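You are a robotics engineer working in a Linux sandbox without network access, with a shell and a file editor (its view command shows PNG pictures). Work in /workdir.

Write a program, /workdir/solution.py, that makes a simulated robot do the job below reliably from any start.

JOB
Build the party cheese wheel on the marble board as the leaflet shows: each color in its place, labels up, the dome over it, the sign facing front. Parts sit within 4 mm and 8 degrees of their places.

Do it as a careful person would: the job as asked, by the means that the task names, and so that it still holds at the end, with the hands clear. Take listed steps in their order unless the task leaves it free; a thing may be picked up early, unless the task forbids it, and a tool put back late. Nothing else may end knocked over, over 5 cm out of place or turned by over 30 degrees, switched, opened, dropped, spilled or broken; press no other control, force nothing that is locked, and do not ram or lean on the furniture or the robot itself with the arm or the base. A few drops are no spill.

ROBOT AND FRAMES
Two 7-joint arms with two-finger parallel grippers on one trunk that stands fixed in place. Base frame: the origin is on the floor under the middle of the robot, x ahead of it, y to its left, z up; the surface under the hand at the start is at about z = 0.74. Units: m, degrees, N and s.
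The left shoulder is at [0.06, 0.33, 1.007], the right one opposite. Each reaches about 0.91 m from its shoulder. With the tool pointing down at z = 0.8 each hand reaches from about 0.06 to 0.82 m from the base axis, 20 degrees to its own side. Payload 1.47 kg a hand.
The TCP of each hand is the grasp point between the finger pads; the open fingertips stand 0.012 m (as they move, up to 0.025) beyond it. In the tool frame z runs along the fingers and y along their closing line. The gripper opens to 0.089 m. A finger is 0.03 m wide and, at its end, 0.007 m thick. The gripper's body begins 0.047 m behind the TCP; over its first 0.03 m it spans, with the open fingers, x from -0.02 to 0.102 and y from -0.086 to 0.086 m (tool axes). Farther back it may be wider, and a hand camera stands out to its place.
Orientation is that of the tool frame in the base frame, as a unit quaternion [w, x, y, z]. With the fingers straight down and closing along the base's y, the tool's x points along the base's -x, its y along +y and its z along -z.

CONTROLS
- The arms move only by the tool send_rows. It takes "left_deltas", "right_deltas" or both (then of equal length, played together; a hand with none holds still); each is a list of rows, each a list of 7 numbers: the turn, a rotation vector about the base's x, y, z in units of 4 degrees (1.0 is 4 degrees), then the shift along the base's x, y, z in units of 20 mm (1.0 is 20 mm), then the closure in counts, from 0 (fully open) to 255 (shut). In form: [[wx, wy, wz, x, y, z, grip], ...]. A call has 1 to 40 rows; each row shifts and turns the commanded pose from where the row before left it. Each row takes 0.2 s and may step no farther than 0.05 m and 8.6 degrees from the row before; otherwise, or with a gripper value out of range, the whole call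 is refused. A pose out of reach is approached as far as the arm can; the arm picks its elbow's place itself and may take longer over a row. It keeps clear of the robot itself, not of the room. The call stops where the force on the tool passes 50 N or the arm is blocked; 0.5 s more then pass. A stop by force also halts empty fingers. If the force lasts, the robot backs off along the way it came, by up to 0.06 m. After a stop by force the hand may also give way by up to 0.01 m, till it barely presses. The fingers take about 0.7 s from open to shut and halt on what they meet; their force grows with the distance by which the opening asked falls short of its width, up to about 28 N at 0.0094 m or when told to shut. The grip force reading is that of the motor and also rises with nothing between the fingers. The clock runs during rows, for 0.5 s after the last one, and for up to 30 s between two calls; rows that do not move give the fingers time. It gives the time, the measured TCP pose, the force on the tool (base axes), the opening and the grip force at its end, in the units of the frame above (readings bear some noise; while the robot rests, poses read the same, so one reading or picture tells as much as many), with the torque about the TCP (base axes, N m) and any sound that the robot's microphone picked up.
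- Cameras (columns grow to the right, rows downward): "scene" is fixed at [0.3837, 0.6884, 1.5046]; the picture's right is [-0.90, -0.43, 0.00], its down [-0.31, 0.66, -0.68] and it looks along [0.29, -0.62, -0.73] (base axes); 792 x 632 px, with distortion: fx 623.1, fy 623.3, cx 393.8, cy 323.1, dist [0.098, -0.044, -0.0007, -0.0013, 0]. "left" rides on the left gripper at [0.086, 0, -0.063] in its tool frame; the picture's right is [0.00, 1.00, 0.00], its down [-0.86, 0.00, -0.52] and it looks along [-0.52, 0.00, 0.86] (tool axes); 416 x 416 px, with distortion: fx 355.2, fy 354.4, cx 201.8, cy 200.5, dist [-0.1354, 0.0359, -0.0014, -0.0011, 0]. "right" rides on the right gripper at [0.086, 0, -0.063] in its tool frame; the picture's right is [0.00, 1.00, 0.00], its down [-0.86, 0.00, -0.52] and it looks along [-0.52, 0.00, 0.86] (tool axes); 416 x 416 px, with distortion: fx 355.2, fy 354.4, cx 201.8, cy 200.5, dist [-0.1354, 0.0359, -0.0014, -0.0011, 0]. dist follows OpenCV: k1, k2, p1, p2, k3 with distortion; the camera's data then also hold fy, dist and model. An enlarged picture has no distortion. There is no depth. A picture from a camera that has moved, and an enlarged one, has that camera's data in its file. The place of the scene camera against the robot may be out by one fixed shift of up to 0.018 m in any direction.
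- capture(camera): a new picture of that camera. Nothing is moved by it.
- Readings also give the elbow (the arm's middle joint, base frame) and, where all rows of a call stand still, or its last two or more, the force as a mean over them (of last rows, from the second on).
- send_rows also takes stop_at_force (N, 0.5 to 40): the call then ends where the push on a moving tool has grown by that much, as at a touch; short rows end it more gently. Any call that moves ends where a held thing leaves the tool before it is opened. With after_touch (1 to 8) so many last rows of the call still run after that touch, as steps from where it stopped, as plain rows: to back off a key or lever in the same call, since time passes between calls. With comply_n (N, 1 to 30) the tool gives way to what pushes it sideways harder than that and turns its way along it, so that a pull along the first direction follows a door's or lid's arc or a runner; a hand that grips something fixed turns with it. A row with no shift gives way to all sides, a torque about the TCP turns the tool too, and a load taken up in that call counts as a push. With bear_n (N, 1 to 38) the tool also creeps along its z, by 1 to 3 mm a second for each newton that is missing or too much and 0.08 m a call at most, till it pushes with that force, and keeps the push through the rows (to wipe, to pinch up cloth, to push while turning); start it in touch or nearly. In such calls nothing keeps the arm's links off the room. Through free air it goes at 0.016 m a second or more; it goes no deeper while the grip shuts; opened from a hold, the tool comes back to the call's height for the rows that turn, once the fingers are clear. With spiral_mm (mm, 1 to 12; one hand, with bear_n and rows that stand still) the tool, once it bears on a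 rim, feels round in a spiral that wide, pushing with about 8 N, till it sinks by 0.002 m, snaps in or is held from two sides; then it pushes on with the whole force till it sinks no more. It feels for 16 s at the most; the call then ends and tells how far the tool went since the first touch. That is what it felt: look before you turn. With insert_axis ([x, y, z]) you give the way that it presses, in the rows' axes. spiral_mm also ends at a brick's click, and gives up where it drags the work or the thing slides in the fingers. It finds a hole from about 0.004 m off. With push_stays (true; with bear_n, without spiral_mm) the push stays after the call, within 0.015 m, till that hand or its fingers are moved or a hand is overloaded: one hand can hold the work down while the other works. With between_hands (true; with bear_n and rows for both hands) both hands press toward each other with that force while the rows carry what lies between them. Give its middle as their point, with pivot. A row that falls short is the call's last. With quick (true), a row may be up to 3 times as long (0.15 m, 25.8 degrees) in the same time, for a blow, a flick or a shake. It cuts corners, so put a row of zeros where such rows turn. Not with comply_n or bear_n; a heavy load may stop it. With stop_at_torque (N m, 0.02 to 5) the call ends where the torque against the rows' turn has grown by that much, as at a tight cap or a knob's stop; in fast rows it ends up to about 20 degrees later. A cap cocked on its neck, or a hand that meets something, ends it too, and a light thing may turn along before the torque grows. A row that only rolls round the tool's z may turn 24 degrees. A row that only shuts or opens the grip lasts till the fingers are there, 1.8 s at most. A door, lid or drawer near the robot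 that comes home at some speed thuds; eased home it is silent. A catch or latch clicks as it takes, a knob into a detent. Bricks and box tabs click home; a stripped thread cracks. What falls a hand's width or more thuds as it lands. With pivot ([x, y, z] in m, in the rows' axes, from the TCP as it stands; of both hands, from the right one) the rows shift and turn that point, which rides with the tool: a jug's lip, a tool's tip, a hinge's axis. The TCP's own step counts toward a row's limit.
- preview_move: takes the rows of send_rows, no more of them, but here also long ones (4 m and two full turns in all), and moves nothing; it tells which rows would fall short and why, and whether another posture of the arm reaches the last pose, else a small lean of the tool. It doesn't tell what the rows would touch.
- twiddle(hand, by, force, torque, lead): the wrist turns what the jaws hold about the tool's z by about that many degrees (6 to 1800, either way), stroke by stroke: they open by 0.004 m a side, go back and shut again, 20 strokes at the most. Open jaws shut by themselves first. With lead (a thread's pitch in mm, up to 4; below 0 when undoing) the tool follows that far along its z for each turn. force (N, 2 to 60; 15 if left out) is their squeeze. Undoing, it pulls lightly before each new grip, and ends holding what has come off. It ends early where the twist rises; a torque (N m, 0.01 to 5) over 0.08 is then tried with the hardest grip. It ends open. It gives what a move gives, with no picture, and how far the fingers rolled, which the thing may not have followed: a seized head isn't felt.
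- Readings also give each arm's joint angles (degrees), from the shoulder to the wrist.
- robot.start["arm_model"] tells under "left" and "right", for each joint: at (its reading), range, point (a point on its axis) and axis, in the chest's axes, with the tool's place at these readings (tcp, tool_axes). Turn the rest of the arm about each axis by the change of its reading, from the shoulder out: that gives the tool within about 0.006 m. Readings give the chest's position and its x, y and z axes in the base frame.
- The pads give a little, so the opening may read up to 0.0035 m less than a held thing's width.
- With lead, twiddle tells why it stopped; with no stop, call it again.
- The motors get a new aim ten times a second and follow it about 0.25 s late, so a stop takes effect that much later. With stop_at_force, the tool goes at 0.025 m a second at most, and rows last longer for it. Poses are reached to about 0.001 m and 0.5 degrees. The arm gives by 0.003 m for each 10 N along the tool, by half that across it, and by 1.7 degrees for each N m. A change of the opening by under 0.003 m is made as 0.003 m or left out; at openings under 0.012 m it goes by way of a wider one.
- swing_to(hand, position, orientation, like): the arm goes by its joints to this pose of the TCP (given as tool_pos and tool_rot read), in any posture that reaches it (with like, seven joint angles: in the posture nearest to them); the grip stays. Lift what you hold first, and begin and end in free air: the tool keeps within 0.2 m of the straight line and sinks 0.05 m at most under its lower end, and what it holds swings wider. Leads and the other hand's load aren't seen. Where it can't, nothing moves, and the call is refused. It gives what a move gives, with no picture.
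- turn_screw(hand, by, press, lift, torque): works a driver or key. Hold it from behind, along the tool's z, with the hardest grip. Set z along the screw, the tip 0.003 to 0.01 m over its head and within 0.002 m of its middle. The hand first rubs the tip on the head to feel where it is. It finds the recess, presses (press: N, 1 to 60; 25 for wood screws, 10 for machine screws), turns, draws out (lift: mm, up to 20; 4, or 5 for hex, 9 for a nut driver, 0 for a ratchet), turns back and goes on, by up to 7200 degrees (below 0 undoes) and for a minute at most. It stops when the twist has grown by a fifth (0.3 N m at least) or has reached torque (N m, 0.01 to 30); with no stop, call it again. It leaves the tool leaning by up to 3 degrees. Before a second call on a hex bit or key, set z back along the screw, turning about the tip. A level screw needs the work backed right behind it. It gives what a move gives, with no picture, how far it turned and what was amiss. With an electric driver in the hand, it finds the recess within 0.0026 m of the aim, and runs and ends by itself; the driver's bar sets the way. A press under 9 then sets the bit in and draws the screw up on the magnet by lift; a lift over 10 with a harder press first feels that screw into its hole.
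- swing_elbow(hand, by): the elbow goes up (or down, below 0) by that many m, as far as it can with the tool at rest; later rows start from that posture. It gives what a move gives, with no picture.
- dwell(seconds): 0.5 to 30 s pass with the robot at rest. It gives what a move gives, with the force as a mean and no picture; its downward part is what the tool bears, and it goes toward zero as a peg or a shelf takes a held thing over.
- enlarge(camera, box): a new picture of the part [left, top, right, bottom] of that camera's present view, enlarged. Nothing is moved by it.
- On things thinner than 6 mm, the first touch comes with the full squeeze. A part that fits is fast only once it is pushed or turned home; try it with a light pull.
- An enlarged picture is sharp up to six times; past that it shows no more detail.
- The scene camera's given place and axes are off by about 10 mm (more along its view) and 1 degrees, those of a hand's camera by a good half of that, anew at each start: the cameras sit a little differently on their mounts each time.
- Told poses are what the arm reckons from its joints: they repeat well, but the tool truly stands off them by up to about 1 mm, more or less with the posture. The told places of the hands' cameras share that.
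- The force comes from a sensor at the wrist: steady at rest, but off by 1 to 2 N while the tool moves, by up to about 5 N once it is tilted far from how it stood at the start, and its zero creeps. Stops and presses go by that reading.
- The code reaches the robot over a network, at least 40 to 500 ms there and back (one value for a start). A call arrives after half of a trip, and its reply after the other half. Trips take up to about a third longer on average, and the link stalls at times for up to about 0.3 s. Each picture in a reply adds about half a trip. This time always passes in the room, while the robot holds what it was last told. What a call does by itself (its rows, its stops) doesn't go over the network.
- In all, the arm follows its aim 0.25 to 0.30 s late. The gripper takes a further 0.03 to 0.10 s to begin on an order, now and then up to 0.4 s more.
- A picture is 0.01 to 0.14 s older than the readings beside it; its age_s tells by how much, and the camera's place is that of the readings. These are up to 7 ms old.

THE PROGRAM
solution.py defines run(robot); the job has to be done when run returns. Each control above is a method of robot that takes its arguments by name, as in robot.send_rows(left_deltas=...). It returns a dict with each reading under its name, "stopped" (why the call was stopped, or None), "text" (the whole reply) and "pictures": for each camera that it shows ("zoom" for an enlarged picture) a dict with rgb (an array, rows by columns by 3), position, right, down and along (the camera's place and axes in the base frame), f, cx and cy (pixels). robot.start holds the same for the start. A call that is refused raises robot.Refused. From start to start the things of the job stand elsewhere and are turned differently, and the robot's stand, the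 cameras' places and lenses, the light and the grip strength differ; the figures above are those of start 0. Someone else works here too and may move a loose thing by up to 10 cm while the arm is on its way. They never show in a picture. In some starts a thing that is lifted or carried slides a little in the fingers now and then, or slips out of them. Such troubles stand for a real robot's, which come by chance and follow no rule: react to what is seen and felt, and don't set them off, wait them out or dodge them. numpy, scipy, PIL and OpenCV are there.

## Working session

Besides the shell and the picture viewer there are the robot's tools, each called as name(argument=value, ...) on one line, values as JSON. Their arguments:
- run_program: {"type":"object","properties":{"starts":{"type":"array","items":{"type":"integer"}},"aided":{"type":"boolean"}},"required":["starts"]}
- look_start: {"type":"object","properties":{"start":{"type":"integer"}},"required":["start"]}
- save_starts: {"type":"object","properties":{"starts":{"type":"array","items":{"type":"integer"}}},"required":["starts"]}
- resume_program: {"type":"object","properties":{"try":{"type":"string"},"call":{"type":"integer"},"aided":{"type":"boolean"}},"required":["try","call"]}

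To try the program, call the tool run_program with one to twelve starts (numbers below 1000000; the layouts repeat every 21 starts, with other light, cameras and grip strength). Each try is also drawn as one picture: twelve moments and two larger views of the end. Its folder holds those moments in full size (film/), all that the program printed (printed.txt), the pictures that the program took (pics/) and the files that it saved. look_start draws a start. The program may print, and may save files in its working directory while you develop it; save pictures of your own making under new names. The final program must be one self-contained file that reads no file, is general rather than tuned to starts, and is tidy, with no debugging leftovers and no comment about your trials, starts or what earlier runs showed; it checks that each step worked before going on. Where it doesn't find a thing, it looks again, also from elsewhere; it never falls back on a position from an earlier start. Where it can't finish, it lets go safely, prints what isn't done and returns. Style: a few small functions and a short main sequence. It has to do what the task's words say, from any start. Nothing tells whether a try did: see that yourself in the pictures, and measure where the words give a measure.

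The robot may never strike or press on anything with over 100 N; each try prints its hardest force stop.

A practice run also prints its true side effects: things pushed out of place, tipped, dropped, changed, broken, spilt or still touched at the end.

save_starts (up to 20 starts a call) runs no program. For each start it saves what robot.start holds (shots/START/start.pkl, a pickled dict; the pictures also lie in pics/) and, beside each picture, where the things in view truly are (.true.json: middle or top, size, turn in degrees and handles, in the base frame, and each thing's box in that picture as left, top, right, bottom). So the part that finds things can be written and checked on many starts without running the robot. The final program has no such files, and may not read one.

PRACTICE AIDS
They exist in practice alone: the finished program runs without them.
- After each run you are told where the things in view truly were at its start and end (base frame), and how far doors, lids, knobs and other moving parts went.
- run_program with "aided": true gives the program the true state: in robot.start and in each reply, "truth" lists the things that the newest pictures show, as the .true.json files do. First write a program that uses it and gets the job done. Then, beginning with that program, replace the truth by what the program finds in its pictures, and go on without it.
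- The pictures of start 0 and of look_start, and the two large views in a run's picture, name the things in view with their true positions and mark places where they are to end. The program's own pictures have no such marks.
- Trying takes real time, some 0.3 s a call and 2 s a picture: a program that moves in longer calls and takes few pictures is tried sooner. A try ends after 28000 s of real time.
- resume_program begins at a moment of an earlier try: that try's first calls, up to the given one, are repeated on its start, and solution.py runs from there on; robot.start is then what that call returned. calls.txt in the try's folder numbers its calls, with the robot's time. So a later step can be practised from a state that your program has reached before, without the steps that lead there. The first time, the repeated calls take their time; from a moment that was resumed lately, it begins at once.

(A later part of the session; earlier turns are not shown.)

```bash
cd /workdir; for s in 0 3 4; do echo "=== $s"; grep -v "identified\|sighting\| label \|truth\|\] ink" runs/021_start$s/notes.txt | awk '/INJECT/{f=1} f' | cut -c1-210 | head -62; done
```

```text
=== 0
[c106 p36] INJECT swiss 0.05 55 0.01
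[c111 p36] PRINT swiss: INJECTED drop
[c133 p42] inspect swiss 4 0.6768 0.9004 <490.0 -271.5 765.8 yaw 96.8 tilt 90.0> <490.6 -271.4 765.8 yaw 96.5 tilt 90.0>
[c147 p46] inspect swiss 4 0.9162 0.915 <490.3 -271.1 765.8 yaw 96.2 tilt 90.0> <490.3 -271.1 765.9 yaw 96.2 tilt 90.1>
[c147 p46] plan swiss right 1 7.711 4 0.044 <496.1 -248.4 774.8 yaw -173.8 lean -27/0> <460.9 -229.0 768.6 yaw -120.0 tilt 90.0>
[c152 p47] locate swiss 0.9125 <490.1 -271.7 766.1 yaw 96.6 tilt 90.0>
[c155 p48] locate swiss 0.9538 <490.5 -271.2 766.0 yaw 96.7 tilt 90.0>
[c157 p48] gripped swiss 0.044 0.044
[c159 p49] in hand swiss 0.9268 0.9268 0.9268 [-0.0, -0.0, -0.0] [-0.0, 0.0, -0.0]
[c165 p50] in hand swiss 0.9428 0.9463 0.9428 [-0.0, -0.0, -0.0] [0.0, 0.0, 0.0]
[c169 p50] lowered swiss -0.009909 0 [0.9, 0.0, -0.4]
[c172 p51] locate swiss 0.549 <464.3 -226.0 768.6 yaw -44.6 tilt 90.0>
[c186 p55] inspect swiss 4 0.8243 0.8252 <462.9 -227.7 758.8 yaw 149.3 tilt 89.9> <462.9 -227.7 758.7 yaw 150.2 tilt 89.5>
[c186 p55] plan swiss right 1 10.54 21 0.052 <493.5 -235.8 780.0 yaw 148.9 lean -27/23> <480.0 -240.0 740.0 yaw 150.0 tilt 0.0>
[c191 p56] locate swiss 0.9186 <461.8 -228.2 758.8 yaw 150.2 tilt 89.8>
[c194 p57] locate swiss 0.9047 <461.6 -228.1 758.8 yaw 150.5 tilt 89.9>
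[c196 p57] gripped swiss 0.0516 0.052
[c198 p58] in hand swiss 0.8109 0.9009 0.9009 [0.2897, 0.4643, -0.0745] [-0.0752, -0.5167, -0.1582]
[c203 p59] in hand swiss 0.9158 0.9429 0.9158 [0.0, -0.0, 0.0] [0.0, 0.0, -0.0]
[c207 p59] lowered swiss -0.3153 0 [0.1, -0.1, -0.3]
[c210 p60] locate swiss 0.925 <479.8 -240.3 739.9 yaw 149.9 tilt 0.1>
[c210 p60] plan swiss right 1 5.968 14 0.053 <473.6 -245.2 785.7 yaw -52.6 lean 30/-0> <688.0 43.0 760.0 yaw 44.9 tilt 0.0>
[c219 p61] locate swiss 0.9577 <480.4 -240.8 739.9 yaw 149.8 tilt 0.1>
[c222 p62] locate swiss 0.9247 <480.4 -240.6 739.8 yaw 149.8 tilt 0.1>
[c224 p62] gripped swiss 0.0528 0.053
[c226 p63] in hand swiss 0.9078 0.9124 0.9078 [0.0, 0.0, -0.0] [-0.0, -0.0, -0.0]
[c232 p64] in hand swiss 0.8596 0.8808 0.8596 [0.0, 0.0, 0.0] [0.0, -0.0, -0.0]
[c232 p64] base board 0.9651 <649.6 5.3 740.1 yaw -0.1 tilt 0.0>
[c236 p64] lowered swiss 0.7427 0 [0.3, -0.2, 0.6]
[c239 p65] locate swiss 0.9 <688.3 43.8 760.0 yaw 44.8 tilt 0.9>
[c247 p66] locate swiss 0.7989 <688.5 43.4 759.9 yaw 44.8 tilt 0.9>
[c247 p66] PRINT OK swiss
[c247 p66] plan post right 1 5.235 2 0.032 <653.3 -337.5 860.3 yaw 109.7 lean 30/0> <771.6 5.1 764.0 yaw 179.9 tilt 0.0>
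[c255 p67] locate post 0.8276 <657.4 -346.6 740.0 yaw 117.7 tilt 0.1>
[c258 p68] locate post 0.8969 <657.3 -346.3 740.0 yaw 118.1 tilt 0.1>
[c260 p68] gripped post 0.032 0.032
[c260 p68] INJECT post 0.04 21.93 0.005198
[c265 p68] PRINT post: INJECTED drop
[c285 p74] inspect post 4 0.8537 0.8486 <632.4 -349.6 746.3 yaw -45.4 tilt 90.0> <632.3 -349.5 746.5 yaw -45.4 tilt 90.1>
[c299 p78] inspect post 4 0.8664 0.8607 <632.7 -349.6 746.6 yaw -45.4 tilt 90.0> <632.6 -349.6 746.7 yaw -45.4 tilt 90.0>
[c299 p78] plan post right 2 18.23 535 0.032 <705.7 -423.7 767.3 yaw 134.6 lean -0/-0> <431.1 -450.1 746.0 yaw 60.0 tilt 90.0>
[c304 p79] locate post 0.8788 <632.3 -349.9 746.5 yaw -45.4 tilt 90.0>
[c307 p80] locate post 0.8868 <632.2 -349.8 746.4 yaw -45.5 tilt 90.1>
[c311 p80] gripped post 0.032 0.032
[c313 p81] in hand post 0.9164 0.9164 0.9164 [-0.0, 0.0, -0.0] [0.0, 0.0, -0.0]
[c319 p82] in hand post 0.8879 0.8879 0.8879 [0.0, -0.0, -0.0] [-0.0, 0.0, -0.0]
[c326 p82] lowered post 0.6647 0 [0.1, -0.1, 0.3]
[c329 p83] locate post 0.9107 <431.7 -450.5 746.0 yaw 60.3 tilt 90.0>
[c344 p87] inspect post 4 0.8678 0.8662 <431.7 -450.5 745.9 yaw 60.4 tilt 89.9> <431.7 -450.5 745.9 yaw 60.4 tilt 89.9>
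[c344 p87] plan post right 1 10.69 14 0.032 <488.4 -350.8 767.7 yaw 60.4 lean 45/-0> <771.6 5.1 764.0 yaw -0.1 tilt 0.0>
[c350 p88] locate post 0.8949 <431.7 -449.9 745.9 yaw 60.4 tilt 89.9>
[c353 p89] locate post 0.8602 <431.8 -449.8 745.8 yaw 60.4 tilt 89.8>
[c357 p89] gripped post 0.032 0.032
[c359 p90] in hand post 0.8861 0.9268 0.9214 [-1.2506, 0.2407, 1.2386] [0.1945, -1.2693, 0.1483]
[c367 p91] in hand post 0.9568 0.9599 0.9568 [-0.0, -0.0, 0.0] [0.0, 0.0, 0.0]
[c367 p91] base board 0.9329 <650.2 6.1 740.1 yaw -0.0 tilt 0.0>
[c375 p91] lowered post 0.5312 0 [0.6, -0.4, 0.9]
[c378 p92] locate post 0.8552 <773.3 5.7 763.9 yaw 0.2 tilt 0.1>
[c386 p93] locate post 0.8304 <772.2 4.3 763.9 yaw -0.0 tilt 0.1>
[c386 p93] PRINT OK post
[c386 p93] plan sign right 1 5.245 10 0.07 <774.9 -334.2 792.8 yaw 176.0 lean 29/-0> <772.2 4.1 867.9 yaw -0.0 tilt 0.1>
[c394 p94] locate sign 0.8259 <780.4 -335.3 749.8 yaw -4.4 tilt 0.4>
=== 3
[c106 p34] INJECT swiss 0.05 55 0.01
[c111 p34] PRINT swiss: INJECTED drop
[c138 p40] inspect swiss 4 0.9075 0.9063 <587.3 -195.0 766.4 yaw 67.5 tilt 90.0> <587.3 -195.0 766.4 yaw 67.5 tilt 90.0>
[c154 p44] inspect swiss 4 0.9183 0.9179 <587.2 -194.9 766.2 yaw 67.5 tilt 90.1> <587.2 -194.8 766.2 yaw 67.5 tilt 90.2>
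[c154 p44] plan swiss left 2 17.41 128 0.044 <567.4 -210.5 779.9 yaw 157.5 lean 45/-0> <433.4 -17.5 758.7 yaw -52.5 tilt 90.0>
[c164 p45] locate swiss 0.9172 <587.2 -194.4 766.1 yaw 68.1 tilt 90.1>
[c167 p46] locate swiss 0.9392 <587.2 -194.7 766.1 yaw 68.0 tilt 90.1>
[c169 p46] gripped swiss 0.044 0.044
[c171 p47] in hand swiss 0.9075 0.923 0.923 [0.0422, 0.1003, -0.2238] [0.2558, 0.1722, -0.2058]
[c178 p48] in hand swiss 0.9358 0.9403 0.9358 [-0.0, 0.0, -0.0] [-0.0, 0.0, 0.0]
[c184 p48] lowered swiss 0.03255 0 [-0.2, 0.0, -0.3]
[c187 p49] locate swiss 0.9505 <434.3 -17.9 759.1 yaw -52.5 tilt 90.0>
[c205 p53] inspect swiss 4 0.881 0.8815 <433.9 -18.6 758.8 yaw -53.2 tilt 89.9> <433.9 -18.6 758.8 yaw -53.4 tilt 89.9>
[c205 p53] plan swiss right 1 10.49 12 0.052 <419.4 13.6 777.4 yaw 126.9 lean 53/23> <420.0 0.0 740.0 yaw -0.0 tilt 0.0>
[c211 p54] locate swiss 0.762 <434.0 -17.6 758.9 yaw -52.5 tilt 90.0>
[c214 p55] locate swiss 0.7851 <433.8 -17.7 759.0 yaw -52.3 tilt 90.1>
[c218 p55] gripped swiss 0.0516 0.052
[c220 p56] in hand swiss 0.6688 0.8017 0.8017 [0.2831, 0.328, -0.508] [0.118, 0.574, 0.2893]
[c226 p57] in hand swiss 0.7954 0.7954 0.7954 [0.0, -0.0, 0.0] [-0.0, 0.0, 0.0]
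[c232 p57] lowered swiss 0.6337 0 [-0.9, 0.1, -0.1]
[c235 p58] locate swiss 0.9403 <420.6 -0.7 740.4 yaw -0.0 tilt 0.0>
[c235 p58] plan swiss left 1 4.15 20 0.052 <420.6 3.6 788.0 yaw 90.0 lean 15/0> <638.1 43.1 760.0 yaw 45.0 tilt 0.0>
[c245 p59] locate swiss 0.9736 <420.3 0.3 740.3 yaw -0.1 tilt 0.0>
[c248 p60] locate swiss 0.9861 <420.1 0.3 739.9 yaw -0.1 tilt 0.0>
[c250 p60] gripped swiss 0.0516 0.052
[c252 p61] in hand swiss 0.9484 0.9598 0.9484 [0.0, 0.0, 0.0] [0.0, -0.0, 0.0]
[c256 p62] in hand swiss 0.929 0.9418 0.929 [-0.0, 0.0, 0.0] [0.0, -0.0, 0.0]
[c256 p62] base board 0.9456 <599.7 4.9 740.1 yaw 0.1 tilt 0.0>
[c260 p62] lowered swiss 0.316 0 [-0.1, 0.3, -0.1]
[c263 p63] locate swiss 0.9182 <638.2 43.7 759.6 yaw 45.6 tilt 0.5>
[c267 p64] locate swiss 0.8171 <638.9 43.1 759.6 yaw 45.4 tilt 0.4>
[c267 p64] PRINT OK swiss
[c267 p64] plan post right 1 4.467 2 0.032 <638.9 -460.5 860.2 yaw 125.1 lean 30/-0> <721.7 5.1 764.0 yaw -179.9 tilt 0.0>
[c275 p65] locate post 0.7996 <644.3 -466.8 739.9 yaw 125.2 tilt 0.0>
[c278 p66] locate post 0.8356 <644.6 -466.9 740.0 yaw 125.1 tilt 0.1>
[c280 p66] gripped post 0.0321 0.032
[c280 p66] INJECT post 0.04 25.44 0.01431
[c285 p66] PRINT post: INJECTED drop
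[c305 p72] inspect post 4 0.8845 0.885 <628.8 -444.8 746.1 yaw -57.5 tilt 90.0> <628.8 -444.8 746.1 yaw -57.5 tilt 90.1>
[c319 p76] inspect post 4 0.8835 0.8832 <628.8 -444.8 746.1 yaw -57.5 tilt 90.0> <628.8 -444.8 746.1 yaw -57.5 tilt 90.0>
[c319 p76] plan post right 2 18.26 385 0.032 <684.6 -532.5 766.9 yaw 122.5 lean 0/-0> <400.0 -342.1 746.0 yaw -90.0 tilt 90.0>
[c324 p77] locate post 0.8864 <628.6 -444.8 746.1 yaw -57.5 tilt 90.0>
[c327 p78] locate post 0.8708 <628.8 -444.9 746.2 yaw -57.5 tilt 90.0>
[c329 p78] gripped post 0.0321 0.032
[c331 p79] in hand post 0.8264 0.856 0.856 [0.0763, -0.0333, 0.6383] [-0.0876, 0.5201, 0.1876]
[c337 p80] in hand post 0.8499 0.8499 0.8499 [0.0, -0.0, -0.0] [-0.0, -0.0, 0.0]
[c345 p80] lowered post 0.7015 0 [-0.5, -0.5, -0.8]
[c348 p81] locate post 0.901 <401.1 -342.2 745.9 yaw -90.2 tilt 90.0>
[c364 p85] inspect post 4 0.8832 0.8875 <400.9 -342.4 746.5 yaw -90.0 tilt 89.9> <400.9 -342.3 746.4 yaw -90.0 tilt 89.7>
[c364 p85] plan post right 1 10.5 12 0.032 <400.8 -457.0 768.3 yaw -90.0 lean 45/0> <721.7 5.1 764.0 yaw 0.1 tilt 0.0>
[c370 p86] locate post 0.8807 <401.3 -343.1 746.4 yaw -90.0 tilt 89.9>
[c373 p87] locate post 0.8984 <401.4 -343.0 746.2 yaw -90.0 tilt 89.8>
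[c375 p87] gripped post 0.0321 0.032
[c377 p88] in hand post 0.9275 0.9531 0.9275 [-0.0, -0.0, 0.0] [0.0, 0.0, -0.0]
[c385 p89] in hand post 0.8919 0.9271 0.9271 [-0.9618, -0.6808, 1.66] [0.2578, 0.1843, -0.4509]
[c385 p89] base board 0.9753 <599.9 5.3 740.0 yaw -0.1 tilt 0.0>
[c393 p89] lowered post 0.1492 0 [0.0, -1.0, 0.0]
[c396 p90] locate post 0.9078 <723.0 5.5 763.9 yaw -0.8 tilt 0.0>
[c404 p91] locate post 0.7937 <722.0 4.8 763.9 yaw -0.3 tilt 0.0>
[c404 p91] PRINT OK post
[c404 p91] plan sign right 1 4.394 2 0.07 <724.9 -334.4 800.1 yaw 179.9 lean 29/-0> <722.0 4.8 867.9 yaw -0.3 tilt 0.0>
[c412 p92] locate sign 0.8568 <729.9 -334.2 749.9 yaw -0.5 tilt 0.8>
=== 4
[c103 p33] INJECT swiss 0.05 55 0.01
[c108 p33] PRINT swiss: INJECTED drop
[c128 p39] inspect swiss 4 0.6114 0.8443 <646.0 -214.2 766.0 yaw -45.0 tilt 90.0> <646.7 -213.6 765.5 yaw -45.5 tilt 89.9>
[c144 p43] inspect swiss 4 0.8849 0.8825 <646.7 -213.7 766.1 yaw -44.9 tilt 90.0> <646.6 -213.7 766.2 yaw -44.9 tilt 90.0>
[c144 p43] plan swiss right 1 8.821 23 0.044 <654.0 -237.5 777.9 yaw 45.1 lean -41/-0> <599.1 -249.0 768.6 yaw 120.0 tilt 90.0>
[c150 p44] locate swiss 0.8458 <646.2 -213.6 766.2 yaw -45.0 tilt 90.0>
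[c153 p45] locate swiss 0.8549 <646.8 -213.9 765.9 yaw -44.8 tilt 90.0>
[c157 p45] gripped swiss 0.044 0.044
[c159 p46] in hand swiss 0.779 0.7972 0.779 [-0.0, 0.0, 0.0] [-0.0, 0.0, -0.0]
[c167 p47] in hand swiss 0.92 0.9277 0.92 [0.0, 0.0, -0.0] [-0.0, 0.0, 0.0]
[c172 p47] lowered swiss -0.7423 0 [-0.4, -0.2, -0.8]
[c175 p48] locate swiss 0.487 <599.4 -248.6 768.7 yaw -159.1 tilt 90.0>
[c192 p52] inspect swiss 4 0.8666 0.8659 <600.1 -250.2 758.8 yaw 30.7 tilt 90.0> <600.1 -250.3 758.8 yaw 30.9 tilt 89.9>
[c192 p52] plan swiss right 1 12.41 23 0.052 <578.3 -273.3 780.0 yaw 30.6 lean -27/22> <420.0 180.0 740.0 yaw -120.0 tilt 0.0>
[c198 p53] locate swiss 0.9474 <600.4 -249.6 758.8 yaw 31.2 tilt 89.9>
[c201 p54] locate swiss 0.8994 <600.2 -249.6 758.9 yaw 31.5 tilt 89.9>
[c203 p54] gripped swiss 0.0515 0.052
[c205 p55] in hand swiss 0.7757 0.8545 0.8545 [0.026, 0.3158, 0.4572] [0.0606, 0.0686, 0.4625]
[c212 p56] in hand swiss 0.9091 0.9091 0.9091 [-0.0, -0.0, 0.0] [-0.0, -0.0, -0.0]
[c217 p56] lowered swiss -0.4835 0 [0.5, -0.1, 0.4]
[c220 p57] locate swiss 0.9169 <420.5 181.2 740.1 yaw -120.3 tilt 0.0>
[c220 p57] plan swiss left 1 5.692 8 0.053 <422.3 172.5 787.5 yaw 37.2 lean 15/0> <688.2 44.1 760.0 yaw 45.1 tilt 0.0>
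[c230 p58] locate swiss 0.929 <420.8 181.9 740.2 yaw -119.9 tilt 0.0>
[c233 p59] locate swiss 0.9265 <421.2 181.7 740.3 yaw -120.1 tilt 0.0>
[c237 p59] gripped swiss 0.0528 0.053
[c239 p60] in hand swiss 0.9026 0.9317 0.9317 [-0.0694, -0.19, 0.9462] [0.2817, 0.5952, -0.1377]
[c244 p61] in hand swiss 0.8587 0.8682 0.8587 [0.0, 0.0, -0.0] [-0.0, -0.0, 0.0]
[c244 p61] base board 0.9504 <650.0 5.8 740.4 yaw 0.1 tilt 0.0>
[c250 p61] lowered swiss 0.6336 0 [-0.1, -0.3, 0.4]
[c253 p62] locate swiss 0.8632 <686.8 43.6 759.6 yaw 45.1 tilt 1.3>
[c256 p63] locate swiss 0.7999 <687.7 44.5 759.6 yaw 45.5 tilt 1.3>
[c256 p63] PRINT OK swiss
[c256 p63] plan post right 1 5.214 2 0.032 <812.3 -402.3 860.2 yaw 151.4 lean 30/0> <772.0 6.1 764.0 yaw -179.9 tilt 0.0>
[c264 p64] locate post 0.8395 <821.5 -405.9 739.9 yaw 151.7 tilt 0.1>
[c267 p65] locate post 0.8773 <821.2 -405.9 739.8 yaw 151.8 tilt 0.1>
[c269 p65] gripped post 0.032 0.032
[c269 p65] INJECT post 0.04 20.35 0.0146
[c274 p65] PRINT post: INJECTED drop
[c292 p72] inspect post 3 0.9043 0.9019 <831.9 -402.0 746.1 yaw 168.0 tilt 89.9> <831.8 -402.0 746.2 yaw 168.0 tilt 89.9>
[c302 p75] inspect post 3 0.8925 0.8868 <831.9 -401.7 746.6 yaw 168.0 tilt 90.0> <831.9 -401.7 746.8 yaw 168.0 tilt 90.1>
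[c302 p75] plan post right 1 12 6 0.032 <721.3 -378.2 769.3 yaw 168.0 lean 30/-0> <772.0 6.1 764.0 yaw 0.1 tilt 0.0>
[c307 p76] locate post 0.8436 <831.7 -402.4 746.5 yaw 167.9 tilt 90.0>
[c310 p77] locate post 0.8618 <831.8 -402.5 746.4 yaw 168.0 tilt 90.0>
[c314 p77] gripped post 0.032 0.032
[c316 p78] in hand post 0.8119 0.9193 0.9193 [-0.0124, -1.1573, 0.5525] [0.3099, 0.5097, -0.6818]
[c325 p79] in hand post 0.9243 0.9422 0.9243 [-0.0, -0.0, 0.0] [-0.0, 0.0, -0.0]
[c325 p79] base board 0 <646.0 1.8 740.0 yaw 0.1 tilt 0.0>
[c325 p79] PRINT post: the board is not where it was
[c329 p79] REFUSED swing_to it found no way there; nothing moved
[c356 p85] inspect post 3 0.8907 0.8945 <833.8 -402.1 746.2 yaw 168.1 tilt 89.9> <833.8 -402.0 746.2 yaw 168.1 tilt 89.8>
[c366 p88] inspect post 3 0.8895 0.8896 <833.5 -401.9 746.5 yaw 168.0 tilt 90.0> <833.5 -401.9 746.7 yaw 168.0 tilt 90.1>
[c366 p88] plan post right 1 12.01 6 0.032 <722.9 -378.3 769.2 yaw 168.0 lean 30/-0> <772.2 4.5 764.0 yaw -0.2 tilt 0.0>
[c371 p89] locate post 0.8452 <833.1 -402.3 746.4 yaw 168.0 tilt 90.0>
[c374 p90] locate post 0.8726 <833.2 -402.7 746.4 yaw 168.0 tilt 90.0>
[c376 p90] gripped post 0.032 0.032
[c378 p91] in hand post 0.9231 0.9253 0.9231 [-0.0, -0.0, -0.0] [0.0, 0.0, -0.0]
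[c382 p91] REFUSED swing_to it found no way there; nothing moved
[c388 p92] in hand post 0.8592 0.9296 0.8592 [-0.0, -0.0, 0.0] [-0.0, -0.0, 0.0]
[c388 p92] base board 0 <646.2 1.0 740.0 yaw -0.2 tilt 0.0>
[c388 p92] PRINT post: the board is not where it was
[c418 p98] inspect post 3 0.8878 0.889 <834.4 -402.8 746.2 yaw 168.0 tilt 90.0> <834.3 -402.7 746.2 yaw 168.1 tilt 89.8>
[c428 p101] inspect post 3 0.8791 0.8813 <833.9 -402.8 745.9 yaw 167.9 tilt 90.0> <833.9 -402.8 745.9 yaw 167.9 tilt 90.1>
```

```bash
cd /workdir; for s in 0 3; do echo "=== $s"; grep -v "sighting\| label \|\] ink" runs/021_start$s/notes.txt | awk '/INJECT sign/{f=1} f' | cut -c1-200 | head -44; done; echo === 4; grep -v "sighting\| label \|\] ink\|identified\|locate\|gripped" runs/021_start4/notes.txt | awk '/c428/{f=1} f' | cut -c1-200 | head -40; cd dev; cat t_show.py; python3 t_show.py '021_start4' "[78,79,92]" 600 t
```

```text
=== 0
[c401 p95] INJECT sign 0.03993 12.44 0.007507
[c406 p95] PRINT sign: INJECTED drop
[c413 p97] identified [0.8773, -0.3449, 0.77] 0.06091 0.9884 SIGN <854.2 -348.6 741.6 yaw -166.0 tilt 90.0>
[c423 p100] inspect sign 3 0.968 0.9671 <910.1 -334.0 741.9 yaw -165.9 tilt 89.9> <910.2 -334.0 741.7 yaw -165.9 tilt 89.4>
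[c434 p103] inspect sign 3 0.9625 0.9635 <854.0 -348.6 741.9 yaw -165.9 tilt 90.1> <910.3 -334.5 741.7 yaw -166.0 tilt 89.7>
[c434 p103] PRINT sign: there is no room to grip it
[c438 p105] identified [0.8823, -0.341, 0.77] 0.06152 0.9905 SIGN <910.2 -334.6 741.7 yaw -166.0 tilt 90.0>
[c448 p108] inspect sign 3 0.9617 0.9505 <910.4 -334.2 741.7 yaw -166.0 tilt 90.0> <910.5 -334.1 741.2 yaw -165.9 tilt 88.9>
[c459 p111] inspect sign 3 0.8868 0.8766 <910.0 -334.6 741.8 yaw 14.1 tilt 89.9> <910.0 -334.7 741.8 yaw 14.0 tilt 89.7>
[c459 p111] PRINT sign: there is no room to grip it
[c463 p113] identified [0.8839, -0.3438, 0.77] 0.06096 0.991 SIGN <910.9 -334.7 741.8 yaw 13.9 tilt 90.0>
[c474 p116] inspect sign 3 0.9617 0.9621 <910.5 -334.4 742.0 yaw -165.9 tilt 90.0> <854.3 -348.5 742.3 yaw -165.9 tilt 90.6>
[c485 p119] inspect sign 3 0.9568 0.9039 <854.2 -348.1 741.6 yaw 14.0 tilt 90.0> <910.6 -334.0 740.6 yaw -165.9 tilt 88.0>
[c485 p119] PRINT sign: there is no room to grip it
[c489 p121] identified [0.884, -0.3461, 0.77] 0.06092 0.9904 SIGN <910.6 -334.7 741.7 yaw -166.0 tilt 90.0>
[c499 p124] inspect sign 3 0.9493 0.9513 <853.9 -348.5 742.1 yaw -165.9 tilt 90.1> <910.1 -334.3 741.9 yaw 14.1 tilt 89.7>
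[c510 p127] inspect sign 3 0.9678 0.9698 <853.8 -348.5 742.1 yaw -165.9 tilt 90.1> <853.9 -348.5 742.2 yaw 14.0 tilt 90.6>
[c510 p127] PRINT sign: there is no room to grip it
[c514 p129] identified [0.8836, -0.3456, 0.77] 0.06094 0.99 SIGN <853.7 -348.5 741.8 yaw -166.0 tilt 90.0>
[c524 p132] inspect sign 3 0.9556 0.939 <910.6 -334.1 742.1 yaw -165.8 tilt 89.9> <854.5 -348.2 742.7 yaw -165.9 tilt 91.2>
[c535 p135] inspect sign 3 0.9266 0.9205 <854.2 -348.5 741.5 yaw -166.1 tilt 90.1> <910.5 -334.0 740.7 yaw 14.3 tilt 89.3>
[c535 p135] PRINT sign: there is no room to grip it
[c539 p137] identified [0.8832, -0.345, 0.77] 0.06096 0.9893 SIGN <853.9 -348.9 741.7 yaw 14.1 tilt 90.0>
[c549 p140] inspect sign 3 0.8875 0.899 <854.0 -347.9 741.2 yaw -165.9 tilt 90.0> <910.2 -333.7 741.0 yaw -165.4 tilt 88.9>
[c560 p143] inspect sign 3 0.959 0.9586 <854.1 -348.4 741.8 yaw -165.9 tilt 90.1> <910.3 -334.3 741.7 yaw -166.0 tilt 89.6>
[c560 p143] PRINT sign: there is no room to grip it
[c564 p145] identified [0.8842, -0.346, 0.77] 0.06098 0.991 SIGN <854.5 -348.7 741.7 yaw 14.0 tilt 90.0>
[c574 p148] inspect sign 3 0.9566 0.9325 <910.5 -334.1 741.6 yaw -165.9 tilt 89.9> <910.6 -334.0 740.8 yaw -165.9 tilt 88.6>
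[c585 p151] inspect sign 3 0.9585 0.9564 <853.8 -348.2 741.7 yaw 14.0 tilt 90.1> <910.1 -334.1 741.5 yaw 14.1 tilt 89.5>
[c585 p151] PRINT sign: there is no room to grip it
[c589 p153] identified [0.8839, -0.3444, 0.77] 0.061 0.9911 SIGN <854.4 -348.6 741.8 yaw -166.1 tilt 90.0>
[c600 p156] inspect sign 3 0.9589 0.9608 <854.2 -348.6 742.2 yaw 14.1 tilt 90.1> <854.1 -348.6 742.4 yaw -165.9 tilt 90.4>
[c611 p159] inspect sign 3 0.9492 0.9403 <853.9 -348.2 741.8 yaw -166.0 tilt 90.0> <854.0 -348.1 741.9 yaw -165.9 tilt 90.5>
[c611 p159] PRINT sign: there is no room to grip it
[c615 p161] identified [0.8841, -0.3471, 0.77] 0.06147 0.9905 SIGN <854.1 -348.8 741.7 yaw -166.0 tilt 90.0>
[c625 p164] inspect sign 3 0.9605 0.9474 <854.0 -348.8 741.6 yaw 14.0 tilt 90.1> <854.1 -348.7 741.9 yaw -165.9 tilt 90.9>
[c636 p167] inspect sign 3 0.9502 0.9513 <853.9 -348.4 741.9 yaw -165.9 tilt 90.1> <853.9 -348.4 741.9 yaw -165.8 tilt 90.2>
[c636 p167] PRINT sign: there is no room to grip it
[c640 p169] identified [0.8835, -0.3451, 0.77] 0.06191 0.991 SIGN <910.1 -334.1 741.7 yaw -165.9 tilt 90.0>
[c650 p172] inspect sign 3 0.9648 0.9654 <854.0 -348.2 741.5 yaw 14.0 tilt 90.1> <910.3 -334.2 741.0 yaw 14.0 tilt 89.2>
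[c650 p172] PRINT GIVEUP the sign could not be placed
[c653 p172] calls 653 pictures 173 cpu 142
=== 3
[c417 p93] INJECT sign 0.03197 18.49 0.0002952
[c422 p93] PRINT sign: INJECTED drop
[c429 p95] identified [0.801, -0.3393, 0.77] 0.06219 0.9863 SIGN <834.9 -347.3 741.5 yaw 178.4 tilt 90.0>
[c438 p98] inspect sign 3 0.9663 0.9662 <776.8 -345.6 741.9 yaw -1.6 tilt 90.1> <834.8 -347.2 741.6 yaw -1.5 tilt 89.3>
[c448 p101] inspect sign 3 0.9632 0.9625 <776.6 -345.8 742.1 yaw 178.5 tilt 90.1> <776.7 -345.7 742.8 yaw 178.5 tilt 91.3>
[c448 p101] plan jar right 1 4.282 2 0.044 <791.3 -423.9 787.5 yaw 151.8 lean 30/-0> <580.0 200.0 740.0 yaw 60.0 tilt 0.0>
[c453 p102] locate jar 0.9494 <798.8 -427.3 739.9 yaw 1.8 tilt 0.1>
[c456 p103] locate jar 0.9287 <799.0 -426.7 739.9 yaw 1.8 tilt 0.1>
[c459 p103] gripped jar 0.044 0.044
[c461 p104] in hand jar 0.8692 0.9521 0.9521 [0.5234, 0.1406, -0.976] [0.0015, -1.2733, 0.7244]
[c469 p105] in hand jar 0.964 0.964 0.964 [-0.0, -0.0, 0.0] [0.0, 0.0, -0.0]
[c473 p105] lowered jar 0.9857 0 [-0.1, -0.5, -1.1]
[c476 p106] locate jar 0.9368 <580.5 200.5 740.0 yaw 60.0 tilt 0.0>
[c488 p109] inspect sign 3 0.9646 0.9665 <776.5 -346.1 741.7 yaw 178.5 tilt 90.2> <776.5 -346.1 741.8 yaw -1.5 tilt 90.6>
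[c488 p109] PRINT sign: there is no room to grip it
[c492 p111] identified [0.8056, -0.3407, 0.77] 0.06225 0.9949 SIGN <776.6 -345.8 741.6 yaw 178.5 tilt 90.0>
[c502 p114] inspect sign 3 0.9654 0.9691 <776.9 -345.8 742.1 yaw -1.4 tilt 90.1> <776.9 -345.8 742.4 yaw 178.6 tilt 90.6>
[c512 p117] inspect sign 3 0.9715 0.972 <834.8 -347.5 741.7 yaw 178.5 tilt 89.8> <776.9 -346.0 742.2 yaw 178.5 tilt 90.7>
[c512 p117] plan sign right 3 26.58 34 0.07 <809.4 -346.8 762.5 yaw 178.5 lean 45/0> <722.0 4.8 867.9 yaw 179.7 tilt 0.0>
[c518 p118] locate sign 0.9828 <834.7 -347.2 741.5 yaw -1.4 tilt 89.8>
[c521 p119] locate sign 0.9835 <834.8 -347.3 741.4 yaw -1.5 tilt 89.8>
[c523 p119] gripped sign 0.0699 0.07
[c525 p120] in hand sign 0.9718 0.9792 0.9718 [0.0, -0.0, 0.0] [0.0, 0.0, -0.0]
[c533 p121] in hand sign 0.2364 0.916 0.916 [2.2283, 0.2393, 3.0219] [-0.0278, 3.8977, 0.1637]
[c533 p121] base post 0.9129 <722.3 5.2 763.7 yaw -0.2 tilt 0.6>
[c538 p121] lowered sign 0.6949 0 [-0.6, -1.2, 3.6]
[c539 p121]    truth wheel pr [0.724, 0.006, 0.897] 90 -> [0.72, 0.006, 0.897] 90 tilt 3
[c541 p122] locate sign 0.925 <723.2 5.4 867.9 yaw 179.9 tilt 4.9>
[c541 p122] plan sign right 2 12.32 12 0.003 <719.0 -4.0 916.4 yaw -90.1 lean 30/5> <729.5 -334.4 750.0 yaw -0.2 tilt 0.0>
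[c548 p123] locate sign 0.9189 <725.2 4.7 867.8 yaw 179.9 tilt 6.2>
[c551 p124] locate sign 0.9463 <725.2 4.9 867.9 yaw 179.9 tilt 6.3>
[c553 p124] gripped sign 0.0032 0.003
[c554 p124]    truth sign pos [0.722, 0.006, 0.822] 90 -> [0.725, 0.005, 0.844] 90 tilt 1
[c555 p125] in hand sign 0.9341 0.9462 0.9341 [0.0, 0.0, -0.0] [-0.0, -0.0, -0.0]
[c556 p125]    truth sign pos [0.725, 0.005, 0.844] 90 -> [0.77, -0.08, 0.746] 3 tilt 90
[c561 p126] in hand sign 0.9296 0.9635 0.9296 [0.0, -0.0, -0.0] [-0.0, 0.0, 0.0]
[c561 p126] base block 0.9907 <729.7 -309.9 740.2 yaw -0.2 tilt 0.0>
[c568 p126] lowered sign 0.01176 0 [-0.1, -0.6, -0.5]
[c571 p127] locate sign 0.9424 <732.9 -333.2 750.0 yaw -0.8 tilt 2.2>
[c571 p127] plan sign right 1 4.597 2 0.07 <725.0 -333.1 799.7 yaw 179.2 lean 32/-0> <723.3 5.1 867.7 yaw -0.2 tilt 0.6>
[c577 p128] locate sign 0.85 <730.0 -334.1 749.9 yaw -0.8 tilt 0.6>
[c580 p129] locate sign 0.9103 <729.6 -334.0 749.7 yaw -0.7 tilt 1.2>
[c582 p129] gripped sign 0.0699 0.07
[c584 p130] in hand sign 0.9126 0.9126 0.9126 [0.0, 0.0, 0.0] [-0.0, -0.0, 0.0]
=== 4
[c428 p101] inspect post 3 0.8791 0.8813 <833.9 -402.8 745.9 yaw 167.9 tilt 90.0> <833.9 -402.8 745.9 yaw 167.9 tilt 90.1>
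[c428 p101] plan post right 1 12.12 6 0.032 <723.3 -379.2 768.7 yaw 167.9 lean 30/-0> <771.2 5.1 764.0 yaw -0.1 tilt 0.0>
[c442 p104] in hand post 0.8625 0.9107 0.8625 [0.0, -0.0, 0.0] [-0.0, -0.0, -0.0]
[c446 p104] REFUSED swing_to it found no way there; nothing moved
[c452 p105] in hand post 0.8616 0.9393 0.9393 [-3.8688, -0.8722, 4.3057] [0.2121, -1.5955, -0.4859]
[c452 p105] base board 0 <645.2 1.4 740.0 yaw -0.1 tilt 0.0>
[c452 p105] PRINT post: the board is not where it was
[c463 p105]    truth sign pos [0.779, -0.392, 0.748] 78 -> [0.779, -0.391, 0.746] 78 tilt 90
[c481 p111] inspect post 3 0.9054 0.9069 <835.8 -403.2 746.1 yaw 168.0 tilt 89.9> <835.8 -403.1 745.9 yaw 168.0 tilt 89.7>
[c491 p114] inspect post 3 0.8844 0.8921 <836.1 -403.3 746.2 yaw 168.0 tilt 89.9> <836.0 -403.1 745.9 yaw 168.1 tilt 89.5>
[c491 p114] plan post right 1 11.98 6 0.032 <725.5 -379.8 769.2 yaw 168.0 lean 30/-0> <772.1 4.9 764.0 yaw -0.3 tilt 0.0>
[c498 p115]    truth sign pos [0.779, -0.391, 0.746] 78 -> [0.822, -0.453, 0.746] 78 tilt 90
[c501 p116] PRINT post: it is no longer where it was
[c516 p121] inspect post 3 0.8909 0.8867 <878.2 -465.7 746.1 yaw 167.3 tilt 89.9> <878.2 -465.6 745.9 yaw 167.3 tilt 89.7>
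[c527 p124] inspect post 3 0.8986 0.8997 <877.7 -465.4 746.3 yaw 167.2 tilt 90.0> <877.7 -465.3 746.3 yaw 167.2 tilt 89.9>
[c527 p124] plan post right 1 11.57 10 0.032 <765.9 -439.9 768.0 yaw 167.2 lean 45/0> <772.1 4.9 764.0 yaw -0.3 tilt 0.0>
[c542 p127] in hand post 0.7442 0.8477 0.8477 [-1.8205, 1.3031, 1.5953] [-0.1845, -0.9725, 0.6891]
[c550 p128] in hand post 0.9301 0.965 0.965 [-0.0516, -0.0125, 0.2549] [-0.2783, 2.0361, -0.1632]
[c550 p128] base board 0.9561 <650.9 6.7 740.0 yaw -0.3 tilt 0.0>
[c558 p128] lowered post 0.5016 0 [0.3, -1.3, 4.5]
[c569 p130] PRINT OK post
[c569 p130] plan sign right 1 5.282 10 0.07 <776.2 -284.6 792.8 yaw 173.2 lean 30/-0> <772.2 6.3 867.8 yaw -0.0 tilt 0.1>
[c585 p132] INJECT sign 0.0387 11.72 0.002973
[c590 p132] PRINT sign: INJECTED drop
[c599 p134] in holder sign 0.222 <777.0 -285.6 749.8 yaw -7.5 tilt 1.5>
[c612 p139] rummage SIGN 4 2304 40 0.9253 <857.1 -281.5 742.4 yaw -6.9 tilt 66.5>
[c623 p142] inspect sign 3 0.8927 0.8977 <804.3 -274.8 765.7 yaw -7.2 lean -66/0> <805.0 -275.0 767.1 yaw -7.0 lean -64/0>
[c634 p145] inspect sign 3 0.9039 0.9112 <804.1 -275.0 765.7 yaw -7.0 lean -66/0> <804.4 -275.0 766.1 yaw -7.2 lean -65/0>
[c634 p145] plan sign right 2 21.67 195 0.07 <831.9 -278.5 775.9 yaw 173.0 lean 21/-0> <594.5 -285.1 741.5 yaw 120.0 tilt 90.0>
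[c648 p148] in hand sign 0.8779 0.9517 0.9517 [-1.077, 0.1224, 1.4555] [0.1005, 1.3089, 0.2389]
[c654 p149] in hand sign 0.9792 0.9792 0.9792 [-0.0, -0.0, 0.0] [0.0, 0.0, -0.0]
[c662 p149] lowered sign 0.5293 0 [-0.4, -1.2, 0.5]
[c663 p149]    truth wheel pr [0.579, -0.26, 0.743] 30 -> [0.579, -0.26, 0.741] 30 tilt 90
[c681 p154] inspect sign 4 0.9523 0.9533 <593.6 -285.6 741.7 yaw 120.0 tilt 90.0> <593.7 -285.6 741.6 yaw -60.0 tilt 89.5>
[c681 p154] plan sign right 1 11.7 20 0.07 <577.3 -257.4 762.6 yaw -60.0 lean -30/0> <772.2 6.3 867.8 yaw -0.0 tilt 0.1>
[c693 p157] in hand sign 0.8303 0.945 0.945 [-0.2122, 0.2053, 1.345] [0.0394, 0.2197, 0.1626]
[c701 p158] in hand sign 0.9136 0.9242 0.9136 [0.0, 0.0, 0.0] [-0.0, -0.0, -0.0]
[c701 p158] base post 0.6767 <772.4 6.0 763.8 yaw -0.0 tilt 0.5>
[c709 p158]    truth sign pos [0.771, 0.006, 0.822] -91 -> [0.773, 0.006, 0.822] -90 tilt 1
[c709 p158] lowered sign 0.9176 0 [0.7, -0.9, 0.7]
from logs import *
import sys
L=load(sys.argv[1]); ims=[]; idx=eval(sys.argv[2]); S=int(sys.argv[3]) if len(sys.argv)>3 else 500; mode=sys.argv[4] if len(sys.argv)>4 else 'n'
SH=dict(WEDGE=WEDGE,JAR=JAR,DOME=DOME,POST=POST,SIGN=SIGN,BLOCK=BLOCK,BOARD=BOARD,LEAFLET=LEAFLET)
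for i in idx:
    e=L[i]; v=view_of(e); it=[]
    if 'n' in mode and i+1<len(L): it+=[(SH[s],p,(255,0,0)) for n,s,p in L[i+1]['things'] if n!=e['load']]
    if 'g' in mode and e['load']: it+=[(SH[[s for n,s,p in e['things'] if n==e['load']][0]],e['tool']@inv(L[i+1]['grip'] if L[i+1]['grip'] is not None else e['grip']),(255,255,0))]
    if 't' in mode: it+=[(*true_pose(t),(0,255,0)) for t in e['truth'] or [] if true_pose(t)]
    im=cv2.resize(draw(e,v,it),(S,S),interpolation=cv2.INTER_AREA); cv2.putText(im,f"{i} {e['hand'][0]} {e['caller'][:22]}",(4,14),0,.5,(255,255,0)); ims.append(im)
C=min(len(ims),2000//S); ims+=[0*ims[0]]*(-len(ims)%C)
cv2.imwrite('m1.png',np.vstack([np.hstack(ims[k:k+C]) for k in range(0,len(ims),C)])[:,:,::-1])
```

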